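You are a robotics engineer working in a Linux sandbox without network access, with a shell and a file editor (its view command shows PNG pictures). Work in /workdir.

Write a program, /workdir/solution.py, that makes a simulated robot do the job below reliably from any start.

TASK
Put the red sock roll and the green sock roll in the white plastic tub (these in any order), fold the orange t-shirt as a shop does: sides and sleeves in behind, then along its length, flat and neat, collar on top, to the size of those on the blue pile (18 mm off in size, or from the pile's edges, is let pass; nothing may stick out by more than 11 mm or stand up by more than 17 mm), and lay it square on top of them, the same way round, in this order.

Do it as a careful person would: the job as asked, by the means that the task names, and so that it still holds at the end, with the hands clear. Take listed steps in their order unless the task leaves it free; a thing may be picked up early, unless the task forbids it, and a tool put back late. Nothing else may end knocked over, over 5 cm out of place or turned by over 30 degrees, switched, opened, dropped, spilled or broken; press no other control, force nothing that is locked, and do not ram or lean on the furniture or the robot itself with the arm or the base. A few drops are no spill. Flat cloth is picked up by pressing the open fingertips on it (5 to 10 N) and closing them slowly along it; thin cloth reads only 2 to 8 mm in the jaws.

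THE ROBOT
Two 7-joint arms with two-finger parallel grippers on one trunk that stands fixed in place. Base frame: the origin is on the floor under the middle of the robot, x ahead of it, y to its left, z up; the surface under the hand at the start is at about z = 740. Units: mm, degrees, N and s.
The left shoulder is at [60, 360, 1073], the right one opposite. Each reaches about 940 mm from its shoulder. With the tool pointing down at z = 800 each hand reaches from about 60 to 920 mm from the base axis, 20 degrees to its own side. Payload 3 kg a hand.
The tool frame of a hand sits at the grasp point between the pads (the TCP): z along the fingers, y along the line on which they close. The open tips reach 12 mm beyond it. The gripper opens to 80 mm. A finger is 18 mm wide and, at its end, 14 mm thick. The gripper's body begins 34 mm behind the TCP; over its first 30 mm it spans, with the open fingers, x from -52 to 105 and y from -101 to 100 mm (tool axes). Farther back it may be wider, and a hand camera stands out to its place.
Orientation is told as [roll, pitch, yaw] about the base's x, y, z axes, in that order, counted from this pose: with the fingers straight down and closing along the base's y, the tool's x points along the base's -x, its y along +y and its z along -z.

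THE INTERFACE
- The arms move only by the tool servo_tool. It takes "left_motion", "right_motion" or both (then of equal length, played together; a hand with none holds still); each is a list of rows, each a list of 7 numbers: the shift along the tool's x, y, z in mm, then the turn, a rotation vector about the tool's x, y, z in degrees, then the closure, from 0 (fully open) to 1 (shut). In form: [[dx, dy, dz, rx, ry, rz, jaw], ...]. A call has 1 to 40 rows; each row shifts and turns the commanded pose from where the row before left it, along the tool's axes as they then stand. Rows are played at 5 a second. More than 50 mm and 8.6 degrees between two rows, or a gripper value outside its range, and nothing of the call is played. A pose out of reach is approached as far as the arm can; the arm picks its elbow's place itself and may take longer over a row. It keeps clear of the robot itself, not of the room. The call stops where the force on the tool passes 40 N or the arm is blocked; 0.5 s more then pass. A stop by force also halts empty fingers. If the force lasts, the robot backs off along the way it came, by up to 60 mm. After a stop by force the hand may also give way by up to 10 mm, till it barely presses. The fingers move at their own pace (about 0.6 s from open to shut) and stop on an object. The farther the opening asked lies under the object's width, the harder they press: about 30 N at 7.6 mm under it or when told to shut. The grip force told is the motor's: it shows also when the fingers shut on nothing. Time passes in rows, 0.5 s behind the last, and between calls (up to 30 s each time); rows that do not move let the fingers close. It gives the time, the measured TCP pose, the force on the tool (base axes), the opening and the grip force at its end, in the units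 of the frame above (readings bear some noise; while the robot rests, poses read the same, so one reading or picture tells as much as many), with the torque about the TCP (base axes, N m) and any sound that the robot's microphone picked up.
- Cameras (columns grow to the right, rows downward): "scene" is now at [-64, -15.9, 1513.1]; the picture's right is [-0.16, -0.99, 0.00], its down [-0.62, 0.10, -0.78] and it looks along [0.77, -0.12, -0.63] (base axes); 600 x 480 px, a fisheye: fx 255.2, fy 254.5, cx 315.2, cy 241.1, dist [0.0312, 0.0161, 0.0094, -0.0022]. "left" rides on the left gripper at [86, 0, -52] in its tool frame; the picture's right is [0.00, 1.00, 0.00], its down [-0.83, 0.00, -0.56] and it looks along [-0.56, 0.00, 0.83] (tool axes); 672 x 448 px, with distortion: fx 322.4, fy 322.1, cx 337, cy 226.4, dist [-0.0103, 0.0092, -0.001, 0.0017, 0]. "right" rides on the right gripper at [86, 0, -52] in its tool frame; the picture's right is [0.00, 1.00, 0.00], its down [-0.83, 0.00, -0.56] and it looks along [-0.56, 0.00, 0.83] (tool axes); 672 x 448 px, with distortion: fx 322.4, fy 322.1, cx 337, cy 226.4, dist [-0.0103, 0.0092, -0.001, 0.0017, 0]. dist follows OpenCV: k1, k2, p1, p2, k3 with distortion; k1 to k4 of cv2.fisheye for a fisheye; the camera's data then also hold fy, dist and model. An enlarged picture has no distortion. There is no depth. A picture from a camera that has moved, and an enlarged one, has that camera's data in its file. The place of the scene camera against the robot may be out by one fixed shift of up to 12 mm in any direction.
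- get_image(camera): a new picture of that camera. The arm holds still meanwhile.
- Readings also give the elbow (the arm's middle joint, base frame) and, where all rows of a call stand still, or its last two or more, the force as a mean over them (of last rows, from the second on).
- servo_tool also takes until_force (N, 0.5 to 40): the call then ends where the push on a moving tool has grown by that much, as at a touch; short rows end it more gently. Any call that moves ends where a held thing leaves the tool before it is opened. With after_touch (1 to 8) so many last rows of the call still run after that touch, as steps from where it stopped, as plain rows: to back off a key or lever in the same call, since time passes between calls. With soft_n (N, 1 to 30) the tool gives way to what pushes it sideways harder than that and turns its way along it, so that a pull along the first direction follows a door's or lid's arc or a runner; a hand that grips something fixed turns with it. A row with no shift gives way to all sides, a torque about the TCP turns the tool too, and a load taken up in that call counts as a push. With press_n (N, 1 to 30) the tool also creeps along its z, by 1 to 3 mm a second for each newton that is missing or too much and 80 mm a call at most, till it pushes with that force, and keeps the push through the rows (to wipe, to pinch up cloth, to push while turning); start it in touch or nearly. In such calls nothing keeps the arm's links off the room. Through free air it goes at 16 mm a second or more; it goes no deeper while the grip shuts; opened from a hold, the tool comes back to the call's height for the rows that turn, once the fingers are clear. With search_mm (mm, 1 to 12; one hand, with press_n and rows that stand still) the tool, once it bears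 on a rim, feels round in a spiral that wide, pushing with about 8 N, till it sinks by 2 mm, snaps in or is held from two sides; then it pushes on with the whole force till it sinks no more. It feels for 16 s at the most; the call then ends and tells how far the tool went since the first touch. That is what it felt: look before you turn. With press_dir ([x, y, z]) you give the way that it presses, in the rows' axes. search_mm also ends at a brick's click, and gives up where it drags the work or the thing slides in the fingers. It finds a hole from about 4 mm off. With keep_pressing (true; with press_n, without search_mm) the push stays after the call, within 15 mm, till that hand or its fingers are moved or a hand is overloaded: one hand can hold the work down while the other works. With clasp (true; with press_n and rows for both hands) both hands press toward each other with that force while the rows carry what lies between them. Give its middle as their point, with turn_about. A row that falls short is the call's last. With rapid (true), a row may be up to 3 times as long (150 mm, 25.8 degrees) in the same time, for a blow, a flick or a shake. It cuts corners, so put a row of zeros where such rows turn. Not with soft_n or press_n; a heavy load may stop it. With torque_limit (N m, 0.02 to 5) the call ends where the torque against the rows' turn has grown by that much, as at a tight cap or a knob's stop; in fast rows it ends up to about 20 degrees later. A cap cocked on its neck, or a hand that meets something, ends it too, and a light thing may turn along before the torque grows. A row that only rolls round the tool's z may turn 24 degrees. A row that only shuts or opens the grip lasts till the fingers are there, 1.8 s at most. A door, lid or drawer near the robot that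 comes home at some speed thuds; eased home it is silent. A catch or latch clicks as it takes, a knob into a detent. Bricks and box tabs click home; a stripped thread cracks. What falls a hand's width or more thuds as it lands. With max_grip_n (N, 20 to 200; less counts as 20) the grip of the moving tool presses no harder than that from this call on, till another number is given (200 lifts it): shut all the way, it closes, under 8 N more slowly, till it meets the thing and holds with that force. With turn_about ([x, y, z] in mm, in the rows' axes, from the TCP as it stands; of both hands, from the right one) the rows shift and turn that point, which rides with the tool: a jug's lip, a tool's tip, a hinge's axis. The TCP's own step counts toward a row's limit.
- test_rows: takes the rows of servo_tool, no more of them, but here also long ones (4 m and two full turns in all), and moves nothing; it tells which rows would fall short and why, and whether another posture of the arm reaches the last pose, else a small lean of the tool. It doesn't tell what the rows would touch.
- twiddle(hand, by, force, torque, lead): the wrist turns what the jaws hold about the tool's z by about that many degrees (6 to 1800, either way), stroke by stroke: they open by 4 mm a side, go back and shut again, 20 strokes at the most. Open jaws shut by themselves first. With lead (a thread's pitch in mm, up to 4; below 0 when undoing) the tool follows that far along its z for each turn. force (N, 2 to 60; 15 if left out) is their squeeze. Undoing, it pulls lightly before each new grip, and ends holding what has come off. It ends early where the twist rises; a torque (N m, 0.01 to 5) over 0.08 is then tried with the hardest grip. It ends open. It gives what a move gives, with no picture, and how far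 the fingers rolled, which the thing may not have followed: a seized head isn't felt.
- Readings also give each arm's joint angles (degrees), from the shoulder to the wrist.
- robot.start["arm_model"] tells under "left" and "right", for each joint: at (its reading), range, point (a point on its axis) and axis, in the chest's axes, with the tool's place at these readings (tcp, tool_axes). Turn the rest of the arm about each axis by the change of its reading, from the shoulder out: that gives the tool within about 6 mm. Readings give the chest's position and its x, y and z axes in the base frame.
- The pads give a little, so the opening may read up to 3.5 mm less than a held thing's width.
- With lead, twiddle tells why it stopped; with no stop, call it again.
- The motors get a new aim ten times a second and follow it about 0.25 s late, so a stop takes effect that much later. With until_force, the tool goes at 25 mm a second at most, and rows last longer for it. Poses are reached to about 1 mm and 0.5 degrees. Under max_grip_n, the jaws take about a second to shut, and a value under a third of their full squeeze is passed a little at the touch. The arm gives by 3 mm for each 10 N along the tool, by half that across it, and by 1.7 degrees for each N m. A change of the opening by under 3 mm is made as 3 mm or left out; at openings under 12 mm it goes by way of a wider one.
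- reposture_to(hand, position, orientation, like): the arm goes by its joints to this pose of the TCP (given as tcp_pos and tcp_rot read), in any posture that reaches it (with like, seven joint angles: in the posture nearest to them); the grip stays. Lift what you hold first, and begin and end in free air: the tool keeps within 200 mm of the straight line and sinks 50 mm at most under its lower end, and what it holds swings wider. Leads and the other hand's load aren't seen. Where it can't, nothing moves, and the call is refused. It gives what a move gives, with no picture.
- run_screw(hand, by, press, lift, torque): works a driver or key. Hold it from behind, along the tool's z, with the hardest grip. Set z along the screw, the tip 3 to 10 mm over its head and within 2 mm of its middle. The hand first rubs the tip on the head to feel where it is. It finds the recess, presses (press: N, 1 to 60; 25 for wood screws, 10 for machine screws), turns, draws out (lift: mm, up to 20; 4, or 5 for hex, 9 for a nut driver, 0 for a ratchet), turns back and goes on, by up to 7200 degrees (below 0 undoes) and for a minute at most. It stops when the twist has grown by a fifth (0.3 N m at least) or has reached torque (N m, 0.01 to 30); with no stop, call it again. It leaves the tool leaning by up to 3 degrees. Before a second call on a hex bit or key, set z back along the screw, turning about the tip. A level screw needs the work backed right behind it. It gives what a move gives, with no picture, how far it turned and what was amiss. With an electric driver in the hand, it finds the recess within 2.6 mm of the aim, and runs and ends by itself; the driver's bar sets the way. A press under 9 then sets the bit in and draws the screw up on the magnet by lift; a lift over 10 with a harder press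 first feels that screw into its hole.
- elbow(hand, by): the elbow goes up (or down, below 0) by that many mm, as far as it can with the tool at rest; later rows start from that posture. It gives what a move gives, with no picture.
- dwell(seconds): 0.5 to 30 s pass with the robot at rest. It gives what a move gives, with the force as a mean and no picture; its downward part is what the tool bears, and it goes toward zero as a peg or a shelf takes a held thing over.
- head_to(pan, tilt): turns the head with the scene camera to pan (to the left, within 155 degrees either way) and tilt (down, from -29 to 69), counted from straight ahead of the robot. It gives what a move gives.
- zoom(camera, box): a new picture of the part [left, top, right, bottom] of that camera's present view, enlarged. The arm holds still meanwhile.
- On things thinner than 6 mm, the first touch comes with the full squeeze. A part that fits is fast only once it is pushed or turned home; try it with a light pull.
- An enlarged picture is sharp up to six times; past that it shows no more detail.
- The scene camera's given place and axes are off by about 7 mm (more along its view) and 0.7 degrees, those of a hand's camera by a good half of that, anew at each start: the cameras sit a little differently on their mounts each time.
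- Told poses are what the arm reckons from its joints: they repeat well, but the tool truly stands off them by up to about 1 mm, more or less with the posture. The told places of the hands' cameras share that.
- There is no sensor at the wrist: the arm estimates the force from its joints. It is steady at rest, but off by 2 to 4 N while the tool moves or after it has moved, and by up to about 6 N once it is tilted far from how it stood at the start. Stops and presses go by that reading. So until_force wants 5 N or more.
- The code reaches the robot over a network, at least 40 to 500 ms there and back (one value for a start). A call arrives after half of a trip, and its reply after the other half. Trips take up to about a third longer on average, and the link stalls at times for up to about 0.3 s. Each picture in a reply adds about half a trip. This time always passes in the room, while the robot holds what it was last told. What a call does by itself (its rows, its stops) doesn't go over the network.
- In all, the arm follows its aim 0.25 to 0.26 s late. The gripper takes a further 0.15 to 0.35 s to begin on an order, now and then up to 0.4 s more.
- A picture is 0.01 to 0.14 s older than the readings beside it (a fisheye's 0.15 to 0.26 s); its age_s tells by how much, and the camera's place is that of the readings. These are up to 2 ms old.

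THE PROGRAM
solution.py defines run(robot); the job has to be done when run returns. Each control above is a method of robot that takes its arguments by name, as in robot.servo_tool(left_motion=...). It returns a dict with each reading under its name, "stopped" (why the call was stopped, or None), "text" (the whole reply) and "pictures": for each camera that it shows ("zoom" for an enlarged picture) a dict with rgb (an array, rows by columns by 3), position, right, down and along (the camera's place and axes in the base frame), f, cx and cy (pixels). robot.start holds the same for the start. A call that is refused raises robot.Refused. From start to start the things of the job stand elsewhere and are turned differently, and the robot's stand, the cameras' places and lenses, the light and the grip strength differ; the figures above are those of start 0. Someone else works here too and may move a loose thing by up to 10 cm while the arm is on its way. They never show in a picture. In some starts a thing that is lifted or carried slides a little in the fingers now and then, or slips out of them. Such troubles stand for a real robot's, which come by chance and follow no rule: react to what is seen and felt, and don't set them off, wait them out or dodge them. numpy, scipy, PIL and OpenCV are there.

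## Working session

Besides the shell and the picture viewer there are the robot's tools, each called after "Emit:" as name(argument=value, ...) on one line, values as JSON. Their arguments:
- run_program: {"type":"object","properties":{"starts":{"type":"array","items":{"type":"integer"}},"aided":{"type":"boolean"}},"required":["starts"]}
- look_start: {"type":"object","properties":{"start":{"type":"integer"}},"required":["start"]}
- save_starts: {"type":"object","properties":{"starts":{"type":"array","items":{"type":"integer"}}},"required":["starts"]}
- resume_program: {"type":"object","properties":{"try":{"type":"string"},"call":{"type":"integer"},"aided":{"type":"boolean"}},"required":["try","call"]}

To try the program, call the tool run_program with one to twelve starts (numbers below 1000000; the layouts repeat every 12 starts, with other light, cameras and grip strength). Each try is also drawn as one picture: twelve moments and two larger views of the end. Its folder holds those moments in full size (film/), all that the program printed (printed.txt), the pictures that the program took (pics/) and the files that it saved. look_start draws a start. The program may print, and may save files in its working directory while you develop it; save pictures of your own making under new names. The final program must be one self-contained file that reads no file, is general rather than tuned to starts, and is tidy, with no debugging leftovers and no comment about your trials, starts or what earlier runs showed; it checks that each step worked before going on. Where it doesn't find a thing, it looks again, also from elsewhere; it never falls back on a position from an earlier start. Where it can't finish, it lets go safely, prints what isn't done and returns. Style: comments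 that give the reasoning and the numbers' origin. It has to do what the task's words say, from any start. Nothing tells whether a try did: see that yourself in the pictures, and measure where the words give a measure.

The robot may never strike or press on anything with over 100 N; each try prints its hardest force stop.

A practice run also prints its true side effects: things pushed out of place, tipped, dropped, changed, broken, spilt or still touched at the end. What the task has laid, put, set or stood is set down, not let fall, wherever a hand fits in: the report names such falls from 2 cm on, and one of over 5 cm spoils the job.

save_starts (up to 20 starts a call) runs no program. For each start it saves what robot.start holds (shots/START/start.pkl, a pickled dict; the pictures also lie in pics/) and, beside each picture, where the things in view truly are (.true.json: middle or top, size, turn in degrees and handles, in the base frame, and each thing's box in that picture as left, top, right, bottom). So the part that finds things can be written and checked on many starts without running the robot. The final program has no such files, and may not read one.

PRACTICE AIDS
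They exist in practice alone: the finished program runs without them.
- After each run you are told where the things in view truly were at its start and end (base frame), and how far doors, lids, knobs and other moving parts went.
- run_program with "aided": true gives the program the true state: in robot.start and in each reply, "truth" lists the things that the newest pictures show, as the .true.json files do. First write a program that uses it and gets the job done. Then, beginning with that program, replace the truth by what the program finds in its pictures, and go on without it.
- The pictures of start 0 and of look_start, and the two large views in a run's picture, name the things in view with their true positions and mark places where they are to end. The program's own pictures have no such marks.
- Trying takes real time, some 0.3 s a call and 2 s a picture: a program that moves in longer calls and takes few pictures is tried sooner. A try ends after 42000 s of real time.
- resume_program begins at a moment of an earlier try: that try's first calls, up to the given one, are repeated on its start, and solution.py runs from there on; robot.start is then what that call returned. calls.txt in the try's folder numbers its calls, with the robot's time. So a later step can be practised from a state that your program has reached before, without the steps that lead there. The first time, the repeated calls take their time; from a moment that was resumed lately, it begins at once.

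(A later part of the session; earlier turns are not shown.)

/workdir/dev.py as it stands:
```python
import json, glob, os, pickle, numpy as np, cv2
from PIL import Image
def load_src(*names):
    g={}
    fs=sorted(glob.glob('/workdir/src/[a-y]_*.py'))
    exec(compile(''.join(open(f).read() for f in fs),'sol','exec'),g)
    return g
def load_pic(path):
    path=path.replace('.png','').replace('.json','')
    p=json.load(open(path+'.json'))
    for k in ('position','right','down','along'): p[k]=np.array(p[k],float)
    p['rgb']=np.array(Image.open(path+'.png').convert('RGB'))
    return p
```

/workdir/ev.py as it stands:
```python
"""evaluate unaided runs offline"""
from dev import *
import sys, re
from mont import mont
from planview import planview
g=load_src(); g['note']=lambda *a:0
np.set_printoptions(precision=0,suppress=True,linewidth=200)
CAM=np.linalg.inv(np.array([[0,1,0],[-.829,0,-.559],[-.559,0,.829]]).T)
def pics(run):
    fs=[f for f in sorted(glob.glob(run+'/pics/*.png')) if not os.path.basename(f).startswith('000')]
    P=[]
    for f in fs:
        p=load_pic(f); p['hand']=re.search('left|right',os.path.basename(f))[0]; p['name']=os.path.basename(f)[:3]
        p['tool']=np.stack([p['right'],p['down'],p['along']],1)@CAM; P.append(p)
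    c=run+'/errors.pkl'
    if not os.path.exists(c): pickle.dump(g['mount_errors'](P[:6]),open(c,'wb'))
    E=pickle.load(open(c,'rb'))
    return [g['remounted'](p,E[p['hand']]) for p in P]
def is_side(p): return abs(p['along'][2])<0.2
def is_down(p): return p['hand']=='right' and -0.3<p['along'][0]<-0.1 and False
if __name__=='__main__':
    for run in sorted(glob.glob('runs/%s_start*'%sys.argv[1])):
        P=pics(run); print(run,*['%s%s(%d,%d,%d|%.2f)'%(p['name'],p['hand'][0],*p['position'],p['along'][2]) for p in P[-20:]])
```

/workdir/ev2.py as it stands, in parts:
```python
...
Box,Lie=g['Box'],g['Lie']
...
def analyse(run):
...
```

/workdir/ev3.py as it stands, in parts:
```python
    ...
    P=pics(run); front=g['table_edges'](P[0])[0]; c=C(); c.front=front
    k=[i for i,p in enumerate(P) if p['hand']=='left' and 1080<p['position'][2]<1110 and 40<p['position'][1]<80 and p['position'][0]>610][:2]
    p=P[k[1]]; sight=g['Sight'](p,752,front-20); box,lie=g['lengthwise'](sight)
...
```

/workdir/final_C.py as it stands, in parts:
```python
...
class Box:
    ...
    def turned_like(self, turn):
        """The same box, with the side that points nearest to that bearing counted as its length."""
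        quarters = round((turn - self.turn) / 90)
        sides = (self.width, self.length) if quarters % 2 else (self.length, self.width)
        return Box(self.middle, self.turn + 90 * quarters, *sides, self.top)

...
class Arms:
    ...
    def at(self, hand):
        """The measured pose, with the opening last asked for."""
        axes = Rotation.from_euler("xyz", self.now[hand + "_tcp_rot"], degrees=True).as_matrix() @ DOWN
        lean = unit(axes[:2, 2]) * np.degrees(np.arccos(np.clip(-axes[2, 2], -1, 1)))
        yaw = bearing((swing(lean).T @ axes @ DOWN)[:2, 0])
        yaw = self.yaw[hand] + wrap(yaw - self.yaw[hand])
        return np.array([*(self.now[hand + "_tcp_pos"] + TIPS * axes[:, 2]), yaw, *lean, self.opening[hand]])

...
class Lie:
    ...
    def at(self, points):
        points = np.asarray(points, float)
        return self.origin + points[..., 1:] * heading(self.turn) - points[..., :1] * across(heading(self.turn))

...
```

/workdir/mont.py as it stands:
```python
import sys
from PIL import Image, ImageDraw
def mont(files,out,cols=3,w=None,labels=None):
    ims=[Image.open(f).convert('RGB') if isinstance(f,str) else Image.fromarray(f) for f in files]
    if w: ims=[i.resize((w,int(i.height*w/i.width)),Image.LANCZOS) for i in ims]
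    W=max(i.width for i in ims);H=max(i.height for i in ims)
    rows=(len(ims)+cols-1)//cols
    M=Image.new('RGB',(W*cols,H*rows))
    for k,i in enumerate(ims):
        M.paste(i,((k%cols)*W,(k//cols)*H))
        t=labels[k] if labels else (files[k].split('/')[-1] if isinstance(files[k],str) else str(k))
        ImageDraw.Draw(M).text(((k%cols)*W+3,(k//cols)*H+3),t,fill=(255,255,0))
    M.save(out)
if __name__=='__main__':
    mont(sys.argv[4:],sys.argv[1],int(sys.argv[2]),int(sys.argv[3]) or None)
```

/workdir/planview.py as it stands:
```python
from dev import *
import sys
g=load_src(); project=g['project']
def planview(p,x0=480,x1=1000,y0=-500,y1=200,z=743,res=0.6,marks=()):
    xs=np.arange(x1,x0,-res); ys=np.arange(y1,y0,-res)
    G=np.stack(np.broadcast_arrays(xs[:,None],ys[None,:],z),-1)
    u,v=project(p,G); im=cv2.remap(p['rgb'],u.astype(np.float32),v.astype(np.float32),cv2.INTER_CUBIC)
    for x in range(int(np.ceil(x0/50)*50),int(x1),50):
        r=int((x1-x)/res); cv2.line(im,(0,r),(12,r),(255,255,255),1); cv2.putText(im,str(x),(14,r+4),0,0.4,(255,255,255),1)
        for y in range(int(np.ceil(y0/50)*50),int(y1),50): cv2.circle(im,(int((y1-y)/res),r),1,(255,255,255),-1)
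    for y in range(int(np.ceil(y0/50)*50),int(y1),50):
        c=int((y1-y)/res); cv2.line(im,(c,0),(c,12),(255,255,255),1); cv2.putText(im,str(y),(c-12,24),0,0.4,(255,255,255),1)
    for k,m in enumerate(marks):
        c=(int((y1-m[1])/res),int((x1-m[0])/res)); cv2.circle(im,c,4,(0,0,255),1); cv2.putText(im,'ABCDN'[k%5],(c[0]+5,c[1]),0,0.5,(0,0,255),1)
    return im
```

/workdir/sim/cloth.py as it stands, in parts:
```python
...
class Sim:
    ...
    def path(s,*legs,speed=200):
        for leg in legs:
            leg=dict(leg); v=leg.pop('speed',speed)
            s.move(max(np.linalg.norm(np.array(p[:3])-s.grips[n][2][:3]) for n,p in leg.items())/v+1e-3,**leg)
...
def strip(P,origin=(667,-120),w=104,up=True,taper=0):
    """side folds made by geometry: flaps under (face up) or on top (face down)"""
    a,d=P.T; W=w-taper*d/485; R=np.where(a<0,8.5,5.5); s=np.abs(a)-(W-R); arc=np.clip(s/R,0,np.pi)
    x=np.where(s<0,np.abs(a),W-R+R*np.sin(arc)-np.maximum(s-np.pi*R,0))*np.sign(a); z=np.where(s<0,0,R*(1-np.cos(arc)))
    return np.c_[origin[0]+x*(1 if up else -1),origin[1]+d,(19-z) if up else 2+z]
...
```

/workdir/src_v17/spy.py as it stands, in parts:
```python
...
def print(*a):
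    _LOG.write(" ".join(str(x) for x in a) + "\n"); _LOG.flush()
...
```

```bash
cd /workdir && sed -i "s/and p\['position'\]\[0\]>610\]\[:2\]/and p['position'][0]>610 and i>20][:2]/" ev3.py && (timeout 500 python3 ev3.py 033 view/a.png > /tmp/c.txt 2>&1 & timeout 500 python3 ev3.py 031 view/b.png > /tmp/b.txt 2>&1; wait); cat /tmp/c.txt /tmp/b.txt
```

```text
112 box [657.1 113.7] 93.1 258x216 near [-107.7 -104. ] far [104.7 102. ] collar [655.8 -13.5] ends [20.7  5.1 12.5  5.  15.1] fold [246.6 255.6 247. ] out 11 notch 6
113 box [678.2 108.8] 90.0 258x222 near [-106.6 -109.5] far [110.3  99.3] collar [669.2 -18. ] ends [17.2  3.8 12.8  6.8 17.2] fold [254.2 252.8 249.8] out 10 notch 7
114 box [650.6 113.4] 91.1 254x220 near [-111.5  -98.8] far [107.7 106.8] collar [650.5 -16.5] ends [27.  15.3 15.7  5.3 18.6] fold [249.7 254.8 252.8] out 11 notch 11
115 box [668.2 114. ] 90.8 258x217 near [-102.3 -104.2] far [106.6 107.4] collar [665.5 -15. ] ends [18.4  3.  12.7  7.3 17.3] fold [253.8 255.7 255. ] out 9 notch 6
116 box [655.5 112.7] 90.7 259x219 near [-106.5 -106.4] far [107.6 106.2] collar [647.5 -16.5] ends [19.6 -0.2 15.6  7.5 23. ] fold [249.1 254.2 250.8] out 12 notch 11
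117 box [656.5 109.5] 90.0 250x220 near [-107.4 -109.8] far [107.3 109.5] collar [648.2 -16.5] ends [17.2  8.2 17.2  8.2 21.8] fold [245.2 250.4 249.8] out 12 notch 12
118 box [655.2 112.4] 90.5 254x210 near [-101.7 -103.1] far [101.8  98.6] collar [653.5 -13.5] ends [22.5  2.7 12.7  4.8 15.8] fold [251.9 252.7 244.6] out 12 notch 8
119 box [655.3 120.6] 92.4 254x223 near [-109.9  -95.9] far [109.3 101.6] collar [657.1  -9. ] ends [26.7  7.3 15.6  2.8 21. ] fold [252.2 255.9 248.6] out 10 notch 14
120 box [638.5 120.1] 88.7 255x213 near [-106.2  -99.7] far [104.3  99.9] collar [631.8  -9. ] ends [22.9  7.  18.8  8.  23.8] fold [246.6 254.4 253.1] out 13 notch 6
121 box [656.9 114.3] 88.8 254x208 near [-102.   -98.2] far [ 99.1 103.5] collar [651.2 -10.5] ends [16.9 -0.9 12.8  3.5 16.2] fold [243.6 251.3 247.6] out 10 notch 6
122 box [653.  111.6] 89.6 259x215 near [-105.7 -102.1] far [104.5 106.1] collar [650.5 -18. ] ends [20.5  1.8 14.2  4.2 22.4] fold [247.6 257.3 254.9] out 11 notch 7
123 box [659.3 116.8] 90.8 255x213 near [-104.8 -103.7] far [104.5  99.3] collar [653.5  -9. ] ends [18.4 -0.4 12.6  1.4 15.9] fold [249.3 252.7 247.1] out 11 notch 10
100 box [673.2 118. ] 92.8 253x211 near [-103.2  -99.9] far [103.6 103.1] collar [671.5 -12. ] ends [22.6  5.8 16.8 12.7 21.6] fold [250.6 252.8 250.4] out 11 notch 6
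101 box [653.1 116. ] 90.6 250x215 near [-105.7 -103.9] far [104.5 101. ] collar [649.8  -7.5] ends [21.1  2.8 12.7  1.2 17.1] fold [244.6 248.2 244.3] out 10 notch 7
102 box [664.4 114.8] 93.1 251x210 near [-104.4  -98.4] far [103.8  99.4] collar [664. -15.] ends [21.6  9.6 19.9 15.4 25.5] fold [252.6 254.3 248.4] out 10 notch 6
103 box [659.8 113.2] 93.2 254x219 near [-108.4 -104.6] far [ 96.9 110. ] collar [653.5 -15. ] ends [23.2  9.1 16.8  9.3 17.9] fold [248.8 252.8 246.8] out 13 notch 9
104 box [666.6 113. ] 91.6 251x211 near [-101.6 -103.7] far [102.1 104.2] collar [663.2 -13.5] ends [18.9  6.7 12.5  9.5 20. ] fold [248.9 251.2 247.4] out 10 notch 4
105 box [650.5 112.5] 90.0 254x218 near [-104.3 -105.9] far [108.1 106.2] collar [646.8 -15. ] ends [22.5  2.2 14.2  3.2 18.8] fold [245.2 249.8 252.8] out 10 notch 14
106 box [655.8 109.4] 90.4 260x215 near [-105.2 -104.1] far [104.  104.9] collar [652.8 -22.5] ends [22.4  4.2 17.2  7.8 22.6] fold [254.8 261.7 255.1] out 10 notch 5
107 box [650.5 111.6] 89.5 253x208 near [-101.6 -101.1] far [ 98.7 102.8] collar [643. -15.] ends [19.5  1.5 11.3  2.8 18.1] fold [249.1 252.8 249.6] out 10 notch 9
108 box [666.2 117. ] 90.0 256x207 near [ -96.9 -102.4] far [101.5  95.5] collar [661.  -13.5] ends [20.2  3.2 17.2  6.8 24.4] fold [249.  257.8 245.6] out 10 notch 10
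109 box [655.7 111.7] 90.0 258x216 near [-107.2 -100.9] far [107.7  99.1] collar [649.8 -19.5] ends [24.8  5.2 17.2  6.8 22.6] fold [254.2 260.2 255.8] out 10 notch 8
110 box [655.8 119.2] 90.0 255x216 near [-105.8 -105.8] far [104.5 105.9] collar [649.  -10.5] ends [25.4  6.8 18.1  8.2 26.2] fold [249.  254.2 249.8] out 11 notch 8
111 box [664.4 111.9] 90.5 256x217 near [-107.6 -106.1] far [104.7 107.1] collar [660.2 -16.5] ends [19.5  5.7 15.7 10.7 22.5] fold [244.4 254.2 253.5] out 10 notch 9
```

View /workdir/view/a.png

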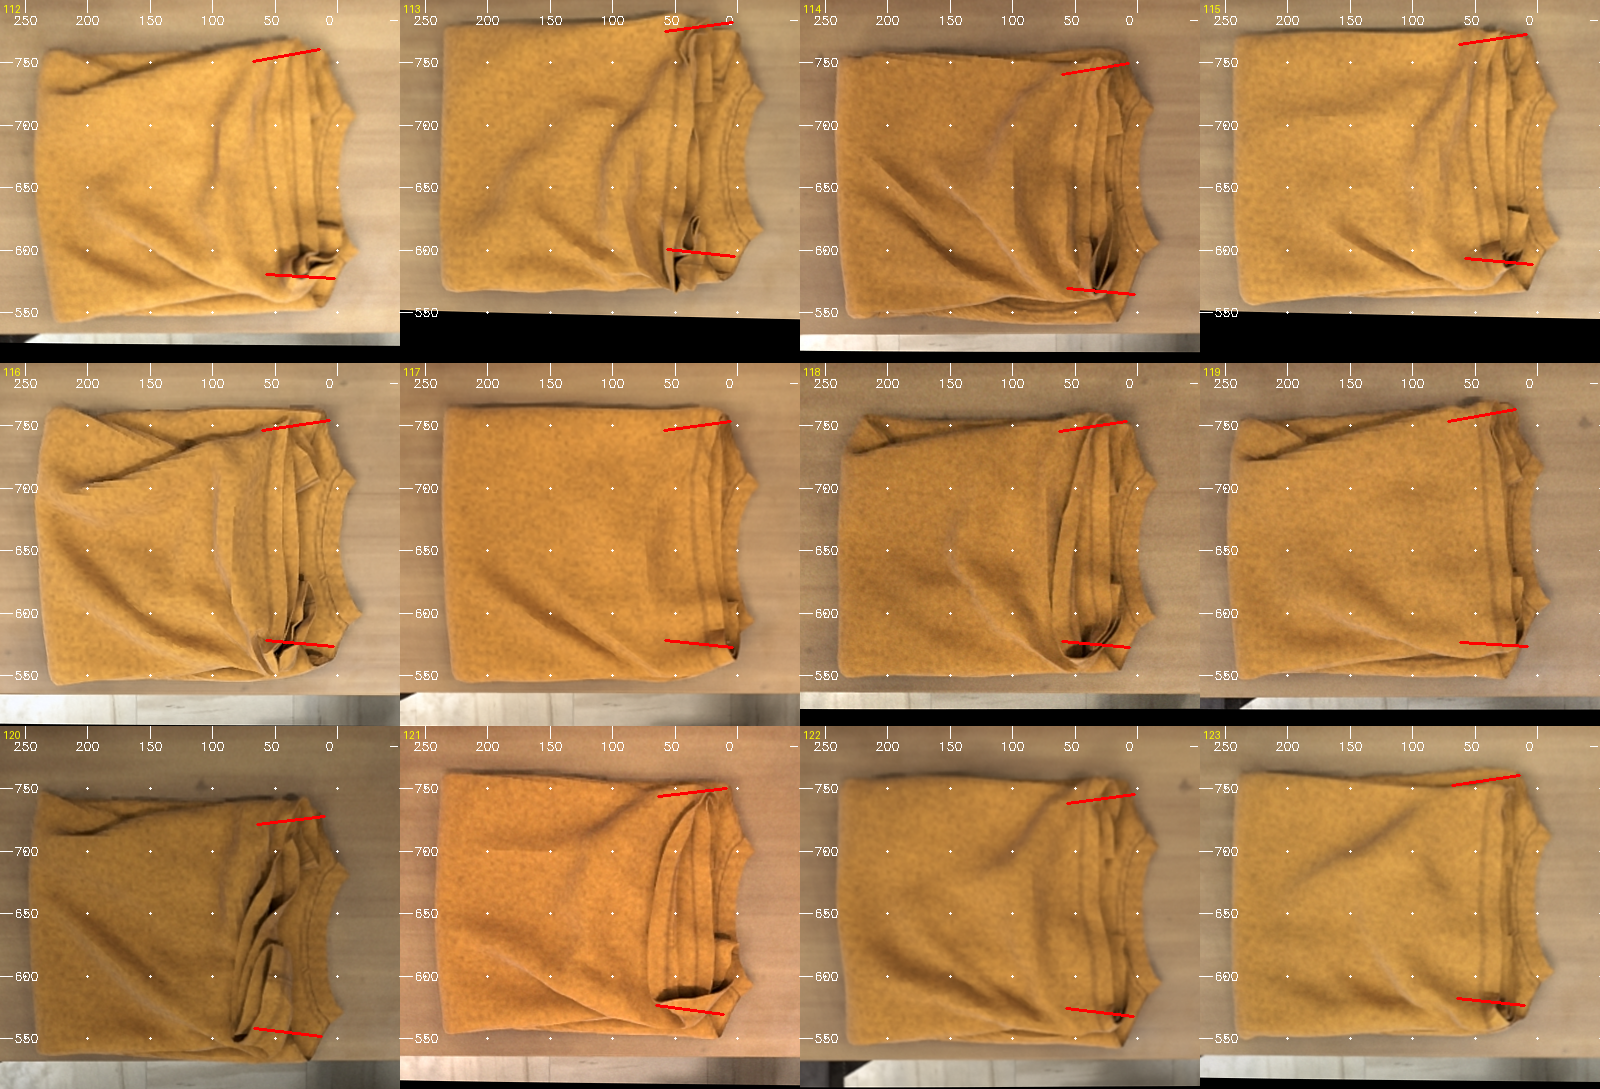

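```bash
cd /workdir && cat > ev5.py <<'EOF'
from ev2 import *
np.set_printoptions(precision=3)
def sides_seam(p,z,box):
    end=Lie(box.middle,box.turn)
    return np.array([max(g['collar_seam'](p,z,Lie(end.at((a,box.length/2-5)),box.turn+180),s) for a in (-12,0,12)) for s in (-1,1)])
def deep(p,z,box):
    end=Lie(box.middle,box.turn)
    return np.array([max(g['collar_seam'](p,z,Lie(end.at((a,box.length/2-d)),box.turn+180),s) for a in (-12,0,12) for d in (5,17)) for s in (-1,1)])
def rough(p,z,box):
    light=np.log(cv2.GaussianBlur(p['rgb'][...,1].astype(np.float32),(0,0),0.7)+3)
    out=[]
    for s in (-1,1):
        a,d=np.mgrid[74:96:1.5,38:100:1.5]
        flat=Lie(box.middle,box.turn).at(np.stack([s*a,box.length/2-d],-1))
        u,v=g['project'](p,np.dstack([flat,np.full(a.shape,z)]))
        L=g['map_coordinates'](light,[v,u],order=1).astype(np.float32)
        out.append(np.abs(np.gradient(cv2.GaussianBlur(L,(0,0),1.0),axis=1)).mean()*10)
    return np.array(out)
for run in sorted(glob.glob('runs/%s_start*'%sys.argv[1])):
    r=analyse(run)
    if not r: continue
    print(run[-3:],*['%s %s %s |'%(sides_seam(p,s.z,b),deep(p,s.z,b),rough(p,s.z,b)) for p,s,b,pl in r[0]])
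EOF
(timeout 500 python3 ev5.py 033 > /tmp/c.txt 2>&1 & timeout 500 python3 ev5.py 031 > /tmp/b.txt 2>&1; wait); cat /tmp/c.txt /tmp/b.txt; for f in runs/027_start*/printed.txt; do echo $f; grep -i "again\|does not\|not all\|opening the" $f | cut -c1-150; done
```

```text
112 [0.093 0.091] [0.093 0.091] [0.072 0.092] | [0.093 0.087] [0.093 0.087] [0.044 0.087] |
113 [0.089 0.094] [0.089 0.094] [0.108 0.141] | [0.088 0.095] [0.088 0.095] [0.12  0.071] |
114 [0.1   0.088] [0.1   0.088] [0.142 0.088] | [0.099 0.092] [0.099 0.092] [0.096 0.085] |
115 [0.096 0.089] [0.096 0.089] [0.122 0.075] | [0.091 0.098] [0.091 0.098] [0.07  0.095] |
116 [0.091 0.061] [0.091 0.067] [0.08  0.113] | [0.096 0.065] [0.096 0.065] [0.083 0.07 ] |
117 [0.088 0.053] [0.098 0.053] [0.558 0.194] | [0.052 0.034] [0.091 0.059] [0.329 0.175] |
118 [0.092 0.091] [0.092 0.091] [0.066 0.093] | [0.096 0.086] [0.096 0.086] [0.057 0.106] |
119 [0.098 0.087] [0.098 0.087] [0.105 0.061] | [0.099 0.093] [0.099 0.093] [0.083 0.056] |
120 [0.099 0.078] [0.099 0.078] [0.127 0.199] | [0.098 0.079] [0.098 0.079] [0.094 0.076] |
121 [0.037 0.058] [0.093 0.072] [0.369 0.077] | [0.085 0.097] [0.085 0.097] [0.07  0.057] |
122 [0.099 0.097] [0.099 0.097] [0.162 0.093] | [0.099 0.099] [0.099 0.099] [0.068 0.084] |
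123 [0.096 0.093] [0.096 0.093] [0.087 0.09 ] | [0.094 0.095] [0.094 0.095] [0.067 0.096] |
101 [0.098 0.097] [0.098 0.097] [0.083 0.094] | [0.099 0.096] [0.099 0.096] [0.063 0.078] |
102 [0.093 0.098] [0.093 0.098] [0.156 0.196] | [0.089 0.096] [0.089 0.096] [0.143 0.219] |
103 [0.099 0.072] [0.099 0.072] [0.184 0.154] | [0.099 0.099] [0.099 0.099] [0.134 0.138] |
104 [0.096 0.082] [0.096 0.082] [0.122 0.208] | [0.097 0.091] [0.097 0.091] [0.077 0.19 ] |
105 [0.098 0.093] [0.098 0.093] [0.106 0.066] | [0.097 0.088] [0.097 0.088] [0.095 0.108] |
106 [0.093 0.09 ] [0.093 0.09 ] [0.085 0.134] | [0.092 0.089] [0.092 0.089] [0.072 0.083] |
107 [0.097 0.077] [0.097 0.077] [0.231 0.126] | [0.098 0.081] [0.098 0.081] [0.155 0.114] |
108 [0.04  0.092] [0.067 0.092] [0.238 0.084] | [0.053 0.099] [0.096 0.099] [0.119 0.07 ] |
109 [0.099 0.097] [0.099 0.097] [0.083 0.149] | [0.098 0.099] [0.098 0.099] [0.056 0.124] |
110 [0.097 0.092] [0.097 0.092] [0.097 0.123] | [0.097 0.093] [0.097 0.093] [0.076 0.08 ] |
111 [0.088 0.081] [0.098 0.081] [0.069 0.323] | [0.09 0.08] [0.097 0.08 ] [0.069 0.224] |
runs/027_start24/printed.txt
runs/027_start25/printed.txt
runs/027_start26/printed.txt
runs/027_start27/printed.txt
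runs/027_start28/printed.txt
runs/027_start29/printed.txt
runs/027_start30/printed.txt
runs/027_start31/printed.txt
runs/027_start32/printed.txt
runs/027_start33/printed.txt
runs/027_start34/printed.txt
runs/027_start35/printed.txt
```

```bash
cd /workdir && python3 - <<'EOF'
import glob,re
for run in sorted(glob.glob('runs/031_start*'))+sorted(glob.glob('runs/033_start*')):
    L=[l.split() for l in open(run+'/calls.txt') if l[0].isdigit() or l.strip()[:1].isdigit()]
    names=[l[3] for l in L]; t=[float(l[1]) for l in L]
    out=[]
    for i,n in enumerate(names):
        if n=='elbow' and names[i-1]=='elbow' and names[i-2]=='servo_tool' and names[i-3]=='reposture_to':
            j=i+1
            while j<len(names) and names[j]=='servo_tool': j+=1
            out.append('@%d t%.0f %s'%(i+1,t[i],' '.join('%.1f'%(t[k]-t[k-1]) for k in range(i+1,j))))
    print(run[-3:],' | '.join(out))
EOF
python3 - <<'EOF'
import sys; sys.path.insert(0,'/workdir')
import os; os.chdir('/workdir')
from ev import *
ims=[];lab=[]
for r in ('033_start113','031_start108','033_start119'):
    P=pics('runs/'+r); k=[i for i,p in enumerate(P) if p['hand']=='left' and p['position'][2]<870 and i>20][0]
    for p in P[k:k+2]: ims.append(cv2.resize(p['rgb'],(560,373))); lab.append(r+' '+p['name'])
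    ims.append(planview(P[k+2],530,830,-400,-30,z=795,res=0.8)); lab.append(P[k+2]['name'])
mont(ims,'view/a.png',3,labels=lab)
EOF
```

```text
100 @110 t268 2.4 3.1 4.2 | @146 t348 2.9 1.6 2.5
101 @111 t278 2.4 3.7 3.4 | @147 t355 2.4 4.7 1.8
102 @123 t319 3.2 3.7 3.4 | @159 t398 2.6 7.1 2.0
103 @121 t296 2.5 3.4 4.2 | @157 t375 2.5 7.0 1.8
104 @133 t372 3.1 7.3 4.5 | @169 t470 2.8 3.9 2.3
105 @112 t328 3.5 7.4 4.5 | @148 t421 2.9 7.3 3.0
106 @120 t347 3.0 7.4 4.5 | @156 t439 2.9 4.5 2.4
107 @118 t318 2.6 7.2 4.3 | @154 t405 2.9 7.2 2.1
108 @121 t339 3.5 7.2 4.2 | @157 t433 2.8 7.3 2.0
109 @132 t325 2.5 7.1 1.9 8.3 4.2 | @170 t417 2.6 7.0 1.9
110 @125 t298 2.3 3.5 1.5 8.2 4.1 | @163 t381 2.5 7.0 1.7
111 @112 t281 2.4 3.7 3.6 | @148 t358 2.6 7.0 2.0
112 @119 t283 2.5 3.7 3.7 | @155 t362 2.5 7.0 2.0
113 @112 t288 3.2 7.2 3.7 | @148 t369 2.6 4.4 2.4
114 @121 t313 2.4 3.5 3.6 | @157 t391 2.5 3.6 1.9
115 @132 t322 2.4 7.0 4.1 | @168 t398 2.4 6.9 1.8
116 @121 t326 2.8 3.8 3.6 | @158 t412 2.7 7.2 2.0
117 @112 t267 2.4 6.9 3.6 | @148 t345 2.3 7.0 1.9 | @164 t388 2.4 4.5 1.7
118 @120 t323 2.8 7.2 1.7 4.8 3.6 | @158 t418 2.7 3.9 2.7
119 @109 t281 2.4 3.6 4.2 | @145 t357 2.4 7.1 1.8
120 @122 t303 2.5 7.0 1.7 4.3 3.7 | @160 t393 2.5 7.0 2.7
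121 @121 t313 2.6 3.1 1.7 8.5 3.4 | @160 t404 2.6 7.1 2.6
122 @110 t280 2.5 7.0 3.4 | @146 t362 2.6 7.0 2.5
123 @113 t318 2.7 4.5 4.5 | @149 t404 2.6 7.3 2.1
```

View /workdir/view/a.png

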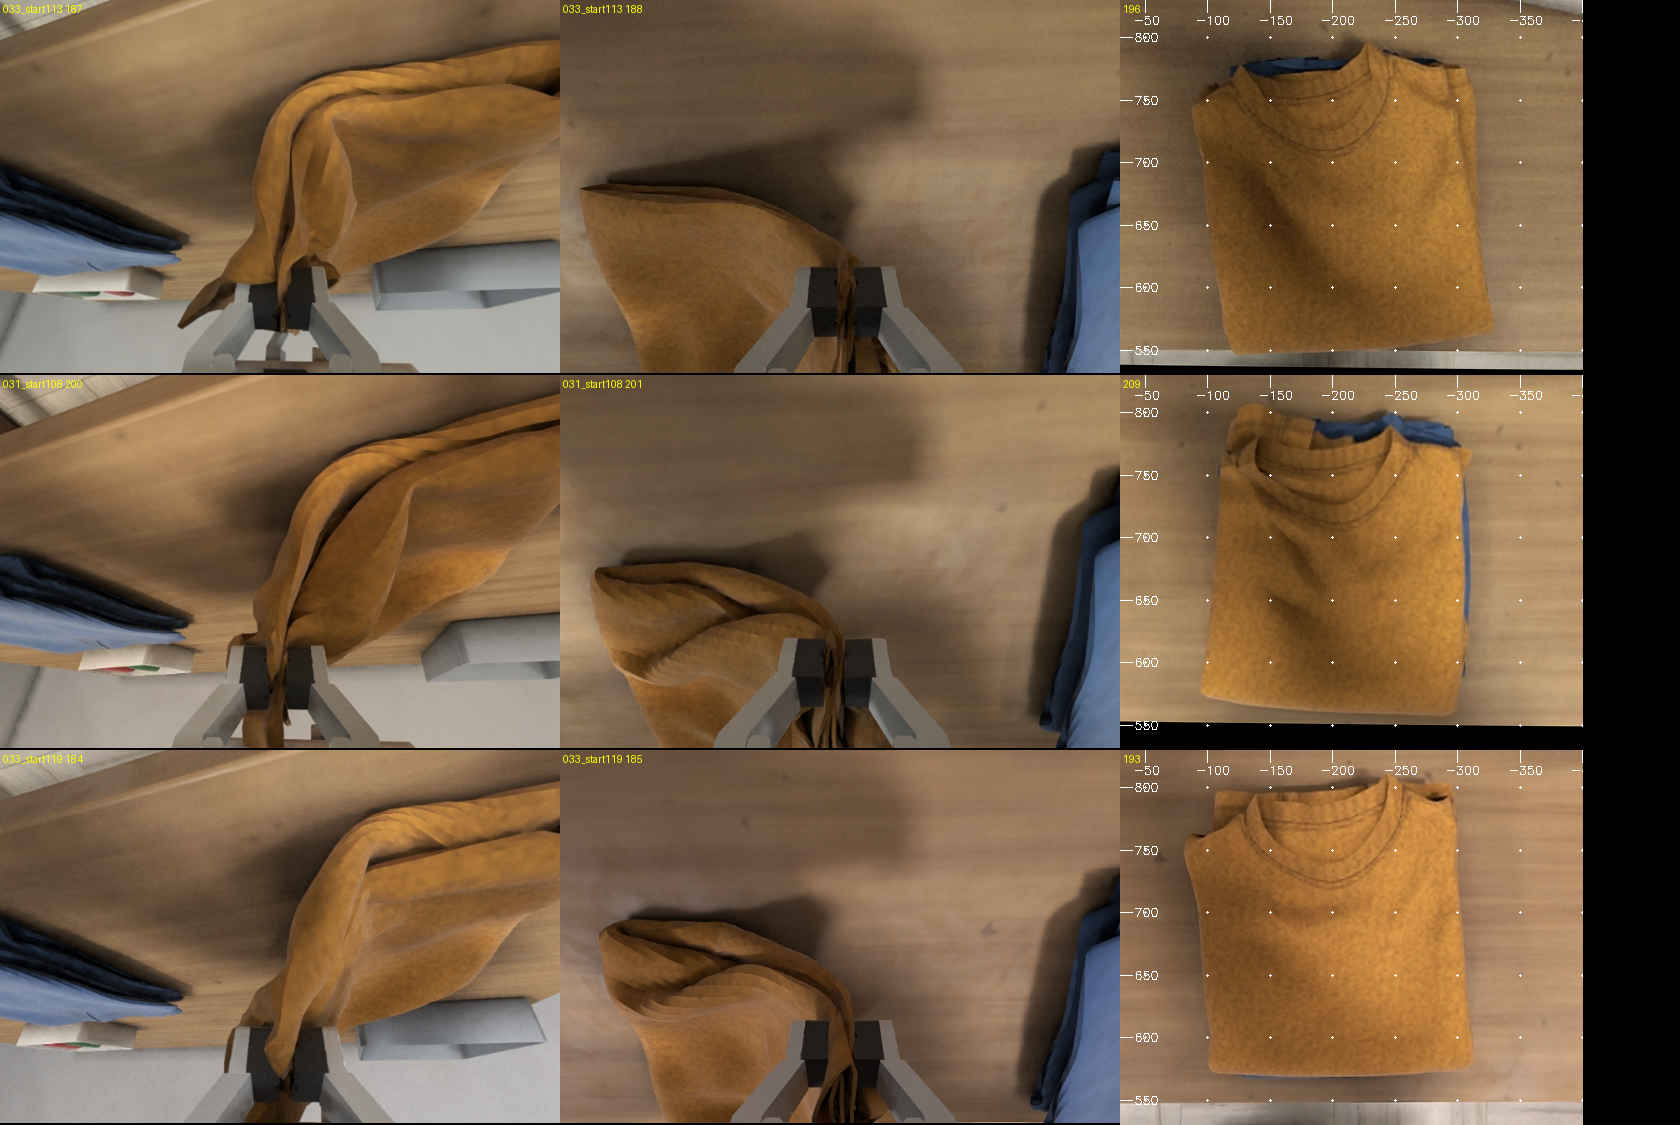

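```bash
cd /workdir; ls runs | sed 's/_start.*//' | sort -u | tail -8 | tr '\n' ' '; for r in runs/027_start*; do echo "$r $(tail -1 $r/calls.txt) $(wc -l < $r/printed.txt) $(ls $r | tr '\n' ' ' | cut -c1-100)"; done
```

```text
025 027 028 029 030 031 032 033 runs/027_start24 314 836.4 s servo_tool 0 calls.txt film film.png log.txt pics printed.txt solution.py state.jsonl 
runs/027_start25 278 692.8 s zoom 0 calls.txt film film.png log.txt pics printed.txt solution.py state.jsonl 
runs/027_start26 394 915.0 s zoom 0 calls.txt film film.png log.txt pics printed.txt solution.py state.jsonl 
runs/027_start27 341 777.8 s servo_tool 0 calls.txt film film.png log.txt pics printed.txt solution.py state.jsonl 
runs/027_start28 362 830.2 s zoom 0 calls.txt film film.png log.txt pics printed.txt solution.py state.jsonl 
runs/027_start29 387 853.7 s servo_tool 0 calls.txt film film.png log.txt pics printed.txt solution.py state.jsonl 
runs/027_start30 366 853.5 s servo_tool 0 calls.txt film film.png log.txt pics printed.txt solution.py state.jsonl 
runs/027_start31 276 731.3 s servo_tool 0 calls.txt film film.png log.txt pics printed.txt solution.py state.jsonl 
runs/027_start32 380 881.3 s zoom 0 calls.txt film film.png log.txt pics printed.txt solution.py state.jsonl 
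runs/027_start33 323 853.9 s zoom 0 calls.txt film film.png log.txt pics printed.txt solution.py state.jsonl 
runs/027_start34 485 994.5 s servo_tool 0 calls.txt film film.png log.txt pics printed.txt solution.py state.jsonl 
runs/027_start35 353 835.4 s servo_tool 0 calls.txt film film.png log.txt pics printed.txt solution.py state.jsonl 
```

```bash
cd /workdir && head -c 600 runs/027_start24/log.txt; echo; for r in runs/027_start*; do echo "== ${r: -2}"; grep -iE "again|trouble|opening the|not |forced|cut|diagonal|strip |packet " $r/log.txt | cut -c1-88 | tail -9; done | head -120
```

```text
  #1 head_ t=1.3(+1.3) w=3
variant 24 fold_in_half
  #2 servo t=4.3(+3.0) w=10 7r  L[ 641  130 1109][ 0 10  0] w80.0 F[-1 -1 -2] e[ 230  304 1346] R[ 501 -539 1042][0 0 0] w80.0 F[0 1 0] e[  77 -382 1398] 
  #3 get_i t=4.3(+0.0) w=12 left BLUE [698.0, -389.0] -75.0
  #4 servo t=8.5(+4.2) w=24 11r  L[662  60 970][  0   0 -90] w80.0 F[ 0 -1 -2] e[ 269  292 1315] R[ 498 -541 1042][0 0 0] w80.0 F[0 1 0] e[  76 -382 1398] 
  #5 get_i t=8.5(+0.0) w=28 left BLUE [698.0, -389.0] -75.0
  #6 servo t=12.3(+3.8) w=37 12r  L[ 700   39 1000][  0  25 180] w80.0 F[1 0 0] e[ 262  304 1323] R[ 500 -541 1043][0 
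== 24
strip [[648.2  51.6] 91.0 490x206]
The shirt is taken up again: FORCED at fold_in_half
diagonal 520.0
strip [[651.5  42.8] 91.8 507x218] [-107.0, -100.0] [107.0, 98.0] [213.0, 198.0] [247.0,
packet [[659.  126.2] 91.7 263x231] [-113.0, -112.0] [98.0, 102.0] [211.0, 214.0] [[-116
The shirt is taken up again: the folded shirt's edges are not straight
diagonal 520.0
The shirt is taken up again: the shirt does not lie open
CUTOFF
== 25
strip [[656.7  70.1] 91.0 489x215] [-105.0, -105.0] [106.0, 97.0] [211.0, 202.0] [241.0,
The shirt is taken up again: FORCED at bring_pile
diagonal 245.058
opening the shirt: the shirt is not in view
diagonal 332.381
diagonal 520.0
diagonal 493.197
The shirt is taken up again: the shirt does not lie open
CUTOFF
== 26
strip [[657.1  53.9] 90.5 486x216] [-104.0, -104.0] [103.0, 93.0] [207.0, 197.0] [240.0,
packet [[654.6 106.9] 90.8 253x213] [-105.0, -104.0] [106.0, 101.0] [211.0, 205.0] [[-10
The shirt is taken up again: a part of the folded shirt stands up
opening the shirt: the shirt slipped out of the fingers
diagonal 520.0
diagonal 520.0
opening the shirt: a pinch caught no cloth
opening the shirt: a pinch caught no cloth
CUTOFF
== 27
diagonal 520.0
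strip [[655.5  47.3] 90.2 490x218] [-102.0, -108.0] [105.0, 104.0] [208.0, 212.0] [244.0
packet [[657.3 110. ] 92.8 248x217] [-108.0, -103.0] [100.0, 107.0] [208.0, 209.0] [[-11
The shirt is taken up again: a part of the folded shirt stands up
diagonal 520.0
The shirt is taken up again: the far side is not folded as it should be
diagonal 473.62
diagonal 520.0
CUTOFF
== 28
strip [[654.   52.2] 91.6 490x209]
The shirt is taken up again: FORCED at fold_in_half
diagonal 520.0
strip [[656.1  57.3] 92.1 491x210] [-104.0, -102.0] [103.0, 96.0] [207.0, 199.0] [239.0,
packet [[654.4 111.3] 90.6 250x209] [-103.0, -103.0] [103.0, 100.0] [205.0, 203.0] [[-11
The shirt is taken up again: a part of the folded shirt stands up
diagonal 520.0
The shirt is taken up again: the shirt does not lie open
CUTOFF
== 29
diagonal 520.0
strip [[652.5  51.3] 92.0 487x211] [-103.0, -100.0] [103.0, 97.0] [207.0, 197.0] [240.0,
packet [[658.3 111.3] 90.5 247x210] [-102.0, -103.0] [104.0, 101.0] [206.0, 204.0] [[-10
The shirt is taken up again: a part of the folded shirt stands up
diagonal 520.0
strip [[652.  51.] 91.1 488x211] [-98.0, -104.0] [103.0, 101.0] [201.0, 205.0] [241.0, 2
packet [[662.5 110.2] 90.0 252x208] [-102.0, -104.0] [104.0, 100.0] [206.0, 204.0] [[-11
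CUTOFF
== 30
diagonal 520.0
strip [[651.   89.6] 93.2 481x218] [-106.0, -96.0] [104.0, 100.0] [210.0, 197.0] [240.0,
packet [[649.6 119. ] 91.0 249x213] [-106.0, -98.0] [103.0, 102.0] [209.0, 200.0] [[-109
diagonal 267.652
diagonal 334.25
diagonal 520.0
CUTOFF
== 31
strip [[653.4  58.3] 90.5 486x218] [-105.0, -101.0] [106.0, 99.0] [211.0, 201.0] [242.0,
The shirt is taken up again: FORCED at bring_pile
diagonal 286.478
opening the shirt: the shirt slipped out of the fingers
diagonal 318.935
diagonal 520.0
The shirt is taken up again: the shirt does not lie open
diagonal 520.0
CUTOFF
== 32
diagonal 520.0
strip [[653.2  82. ] 91.9 486x210] [-102.0, -100.0] [101.0, 103.0] [203.0, 203.0] [242.0
packet [[654.8 107.8] 92.1 250x210] [-104.0, -100.0] [99.0, 105.0] [204.0, 205.0] [[-109
The shirt is taken up again: the shirt does not lie square on the pile
diagonal 520.0
strip [[655.3  86.5] 92.6 482x220] [-111.0, -101.0] [107.0, 92.0] [218.0, 194.0] [237.0,
packet [[656.7 110.8] 91.0 252x218] [-106.0, -106.0] [108.0, 105.0] [213.0, 211.0] [[-10
The shirt is taken up again: a part of the folded shirt stands up
CUTOFF
== 33
socks: a move was cut short: stopped in row 3 (right hand): the held thing left the tool
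diagonal 520.0
strip [[656.3  51.6] 91.9 489x215] [-106.0, -104.0] [105.0, 99.0] [211.0, 202.0] [242.0,
packet [[622.8 131.3] 86.6 248x217] [-108.0, -103.0] [106.0, 106.0] [214.0, 209.0] [[-10
packet [[637.3 107.8] 87.1 235x216] [-107.0, -104.0] [102.0, 108.0] [208.0, 212.0] [[-10
The shirt is taken up again: FORCED at pat_flat
diagonal 520.0
CUTOFF
== 34
The sock rolls are not both in the tub: the sock rolls are not both in the tub
diagonal 520.0
strip [[652.2  79.9] 91.1 487x207] [-100.0, -102.0] [100.0, 102.0] [200.0, 204.0] [242.0
packet [[637.7 126. ] 86.6 250x208] [-103.0, -100.0] [96.0, 101.0] [199.0, 201.0] [[-96.
The shirt is taken up again: a part of the folded shirt stands up
diagonal 520.0
opening the shirt: a move was cut short: stopped in row 24 (right hand): the force on th
diagonal 520.0
CUTOFF
== 35
socks: a move was cut short: stopped in row 6 (right hand): the held thing left the tool
diagonal 520.0
strip [[664.3  54.1] 91.2 486x221] [-107.0, -109.0] [109.0, 91.0] [216.0, 199.0] [239.0,
packet [[664.1 113.5] 90.5 246x219] [-108.0, -104.0] [107.0, 107.0] [215.0, 212.0] [[-11
The shirt is taken up again: a part of the folded shirt stands up
diagonal 520.0
diagonal 520.0
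strip [[653.8  45.8] 90.3 493x219] [-96.0, -110.0] [107.0, 105.0] [204.0, 215.0] [243.0,
CUTOFF
```

```bash
cd /workdir && ls runs/033_start114/film runs/033_start115/film | tr '\n' ' ' && python3 - <<'EOF'
from ev2 import *
ims=[];lab=[]
P=pics('runs/033_start115'); p=P[-1]
ims.append(planview(p,840,1040,-410,-160,z=770,res=0.5)); lab.append('115 tub')
P=pics('runs/033_start114')
out,groups,pile1,t=analyse('runs/033_start114')
low=[i for i,p in enumerate(P) if p['hand']=='right' and p['position'][2]<930 and not is_side(p) and i>len(P)-25 and p['position'][0]>780][-1]
bare=[p for p in P[:low] if p['hand']=='right' and p['position'][2]>1100][-1]
b=g['find_box'](bare,'pile').turned_like(0); print('bare pile',b.middle,b.turn,b.length,b.width)
for p,s,bb,pl in out: print(p['name'],bb.middle,bb.length,pl.middle,pl.turn)
ims.append(planview(bare,540,840,-360,-60,z=778,res=0.75)); lab.append('114 bare')
ims.append(planview(out[-1][0],540,840,-360,-60,z=790,res=0.75)); lab.append('114 end')
for p in groups[-1]: ims.append(p['rgb'][60:300,86:586].copy()); lab.append('114 side')
mont(ims,'view/a.png',3,labels=lab)
# calibration: bare pile as seen against the true middle, in tries where the pile was seen at its start
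for r,tr in (('113',(683,-414)),('114',(699,-215)),('115',(698,-394)),('116',(699,-315)),('118',(677,-334)),('120',(698,-389)),('121',(685,-374))):
    P=pics('runs/033_start'+r); b=g['find_box'](P[7],'pile')
    if b: b=b.turned_like(0); print(r,np.round(b.middle-tr,1),'%.0f %.0f'%(b.length,b.width))
EOF
```

```text
runs/033_start114/film: 00_0s.png 01_29s.png 02_54s.png 03_88s.png 04_116s.png 05_148s.png 06_188s.png 07_245s.png 08_313s.png 09_415s.png 10_521s.png 11_619s.png  runs/033_start115/film: 00_0s.png 01_30s.png 02_53s.png 03_91s.png 04_117s.png 05_152s.png 06_191s.png 07_242s.png 08_306s.png 09_407s.png 10_508s.png 11_608s.png bare pile [ 682. -210.] 4.830419540405273 232.05848693847656 207.00694274902344
207 [ 694. -208.] 233.0507049560547 [ 682. -210.] 4.830419540405273
288 [ 693. -207.] 232.24098205566406 [ 682. -210.] 4.830419540405273
113 [-3. -2.] 231 207
114 [-3. -5.] 232 213
115 [-4. -2.] 232 208
116 [-4. -3.] 231 208
118 [-2. -4.] 231 208
120 [-2. -2.] 232 208
121 [-3. -2.] 232 208
```

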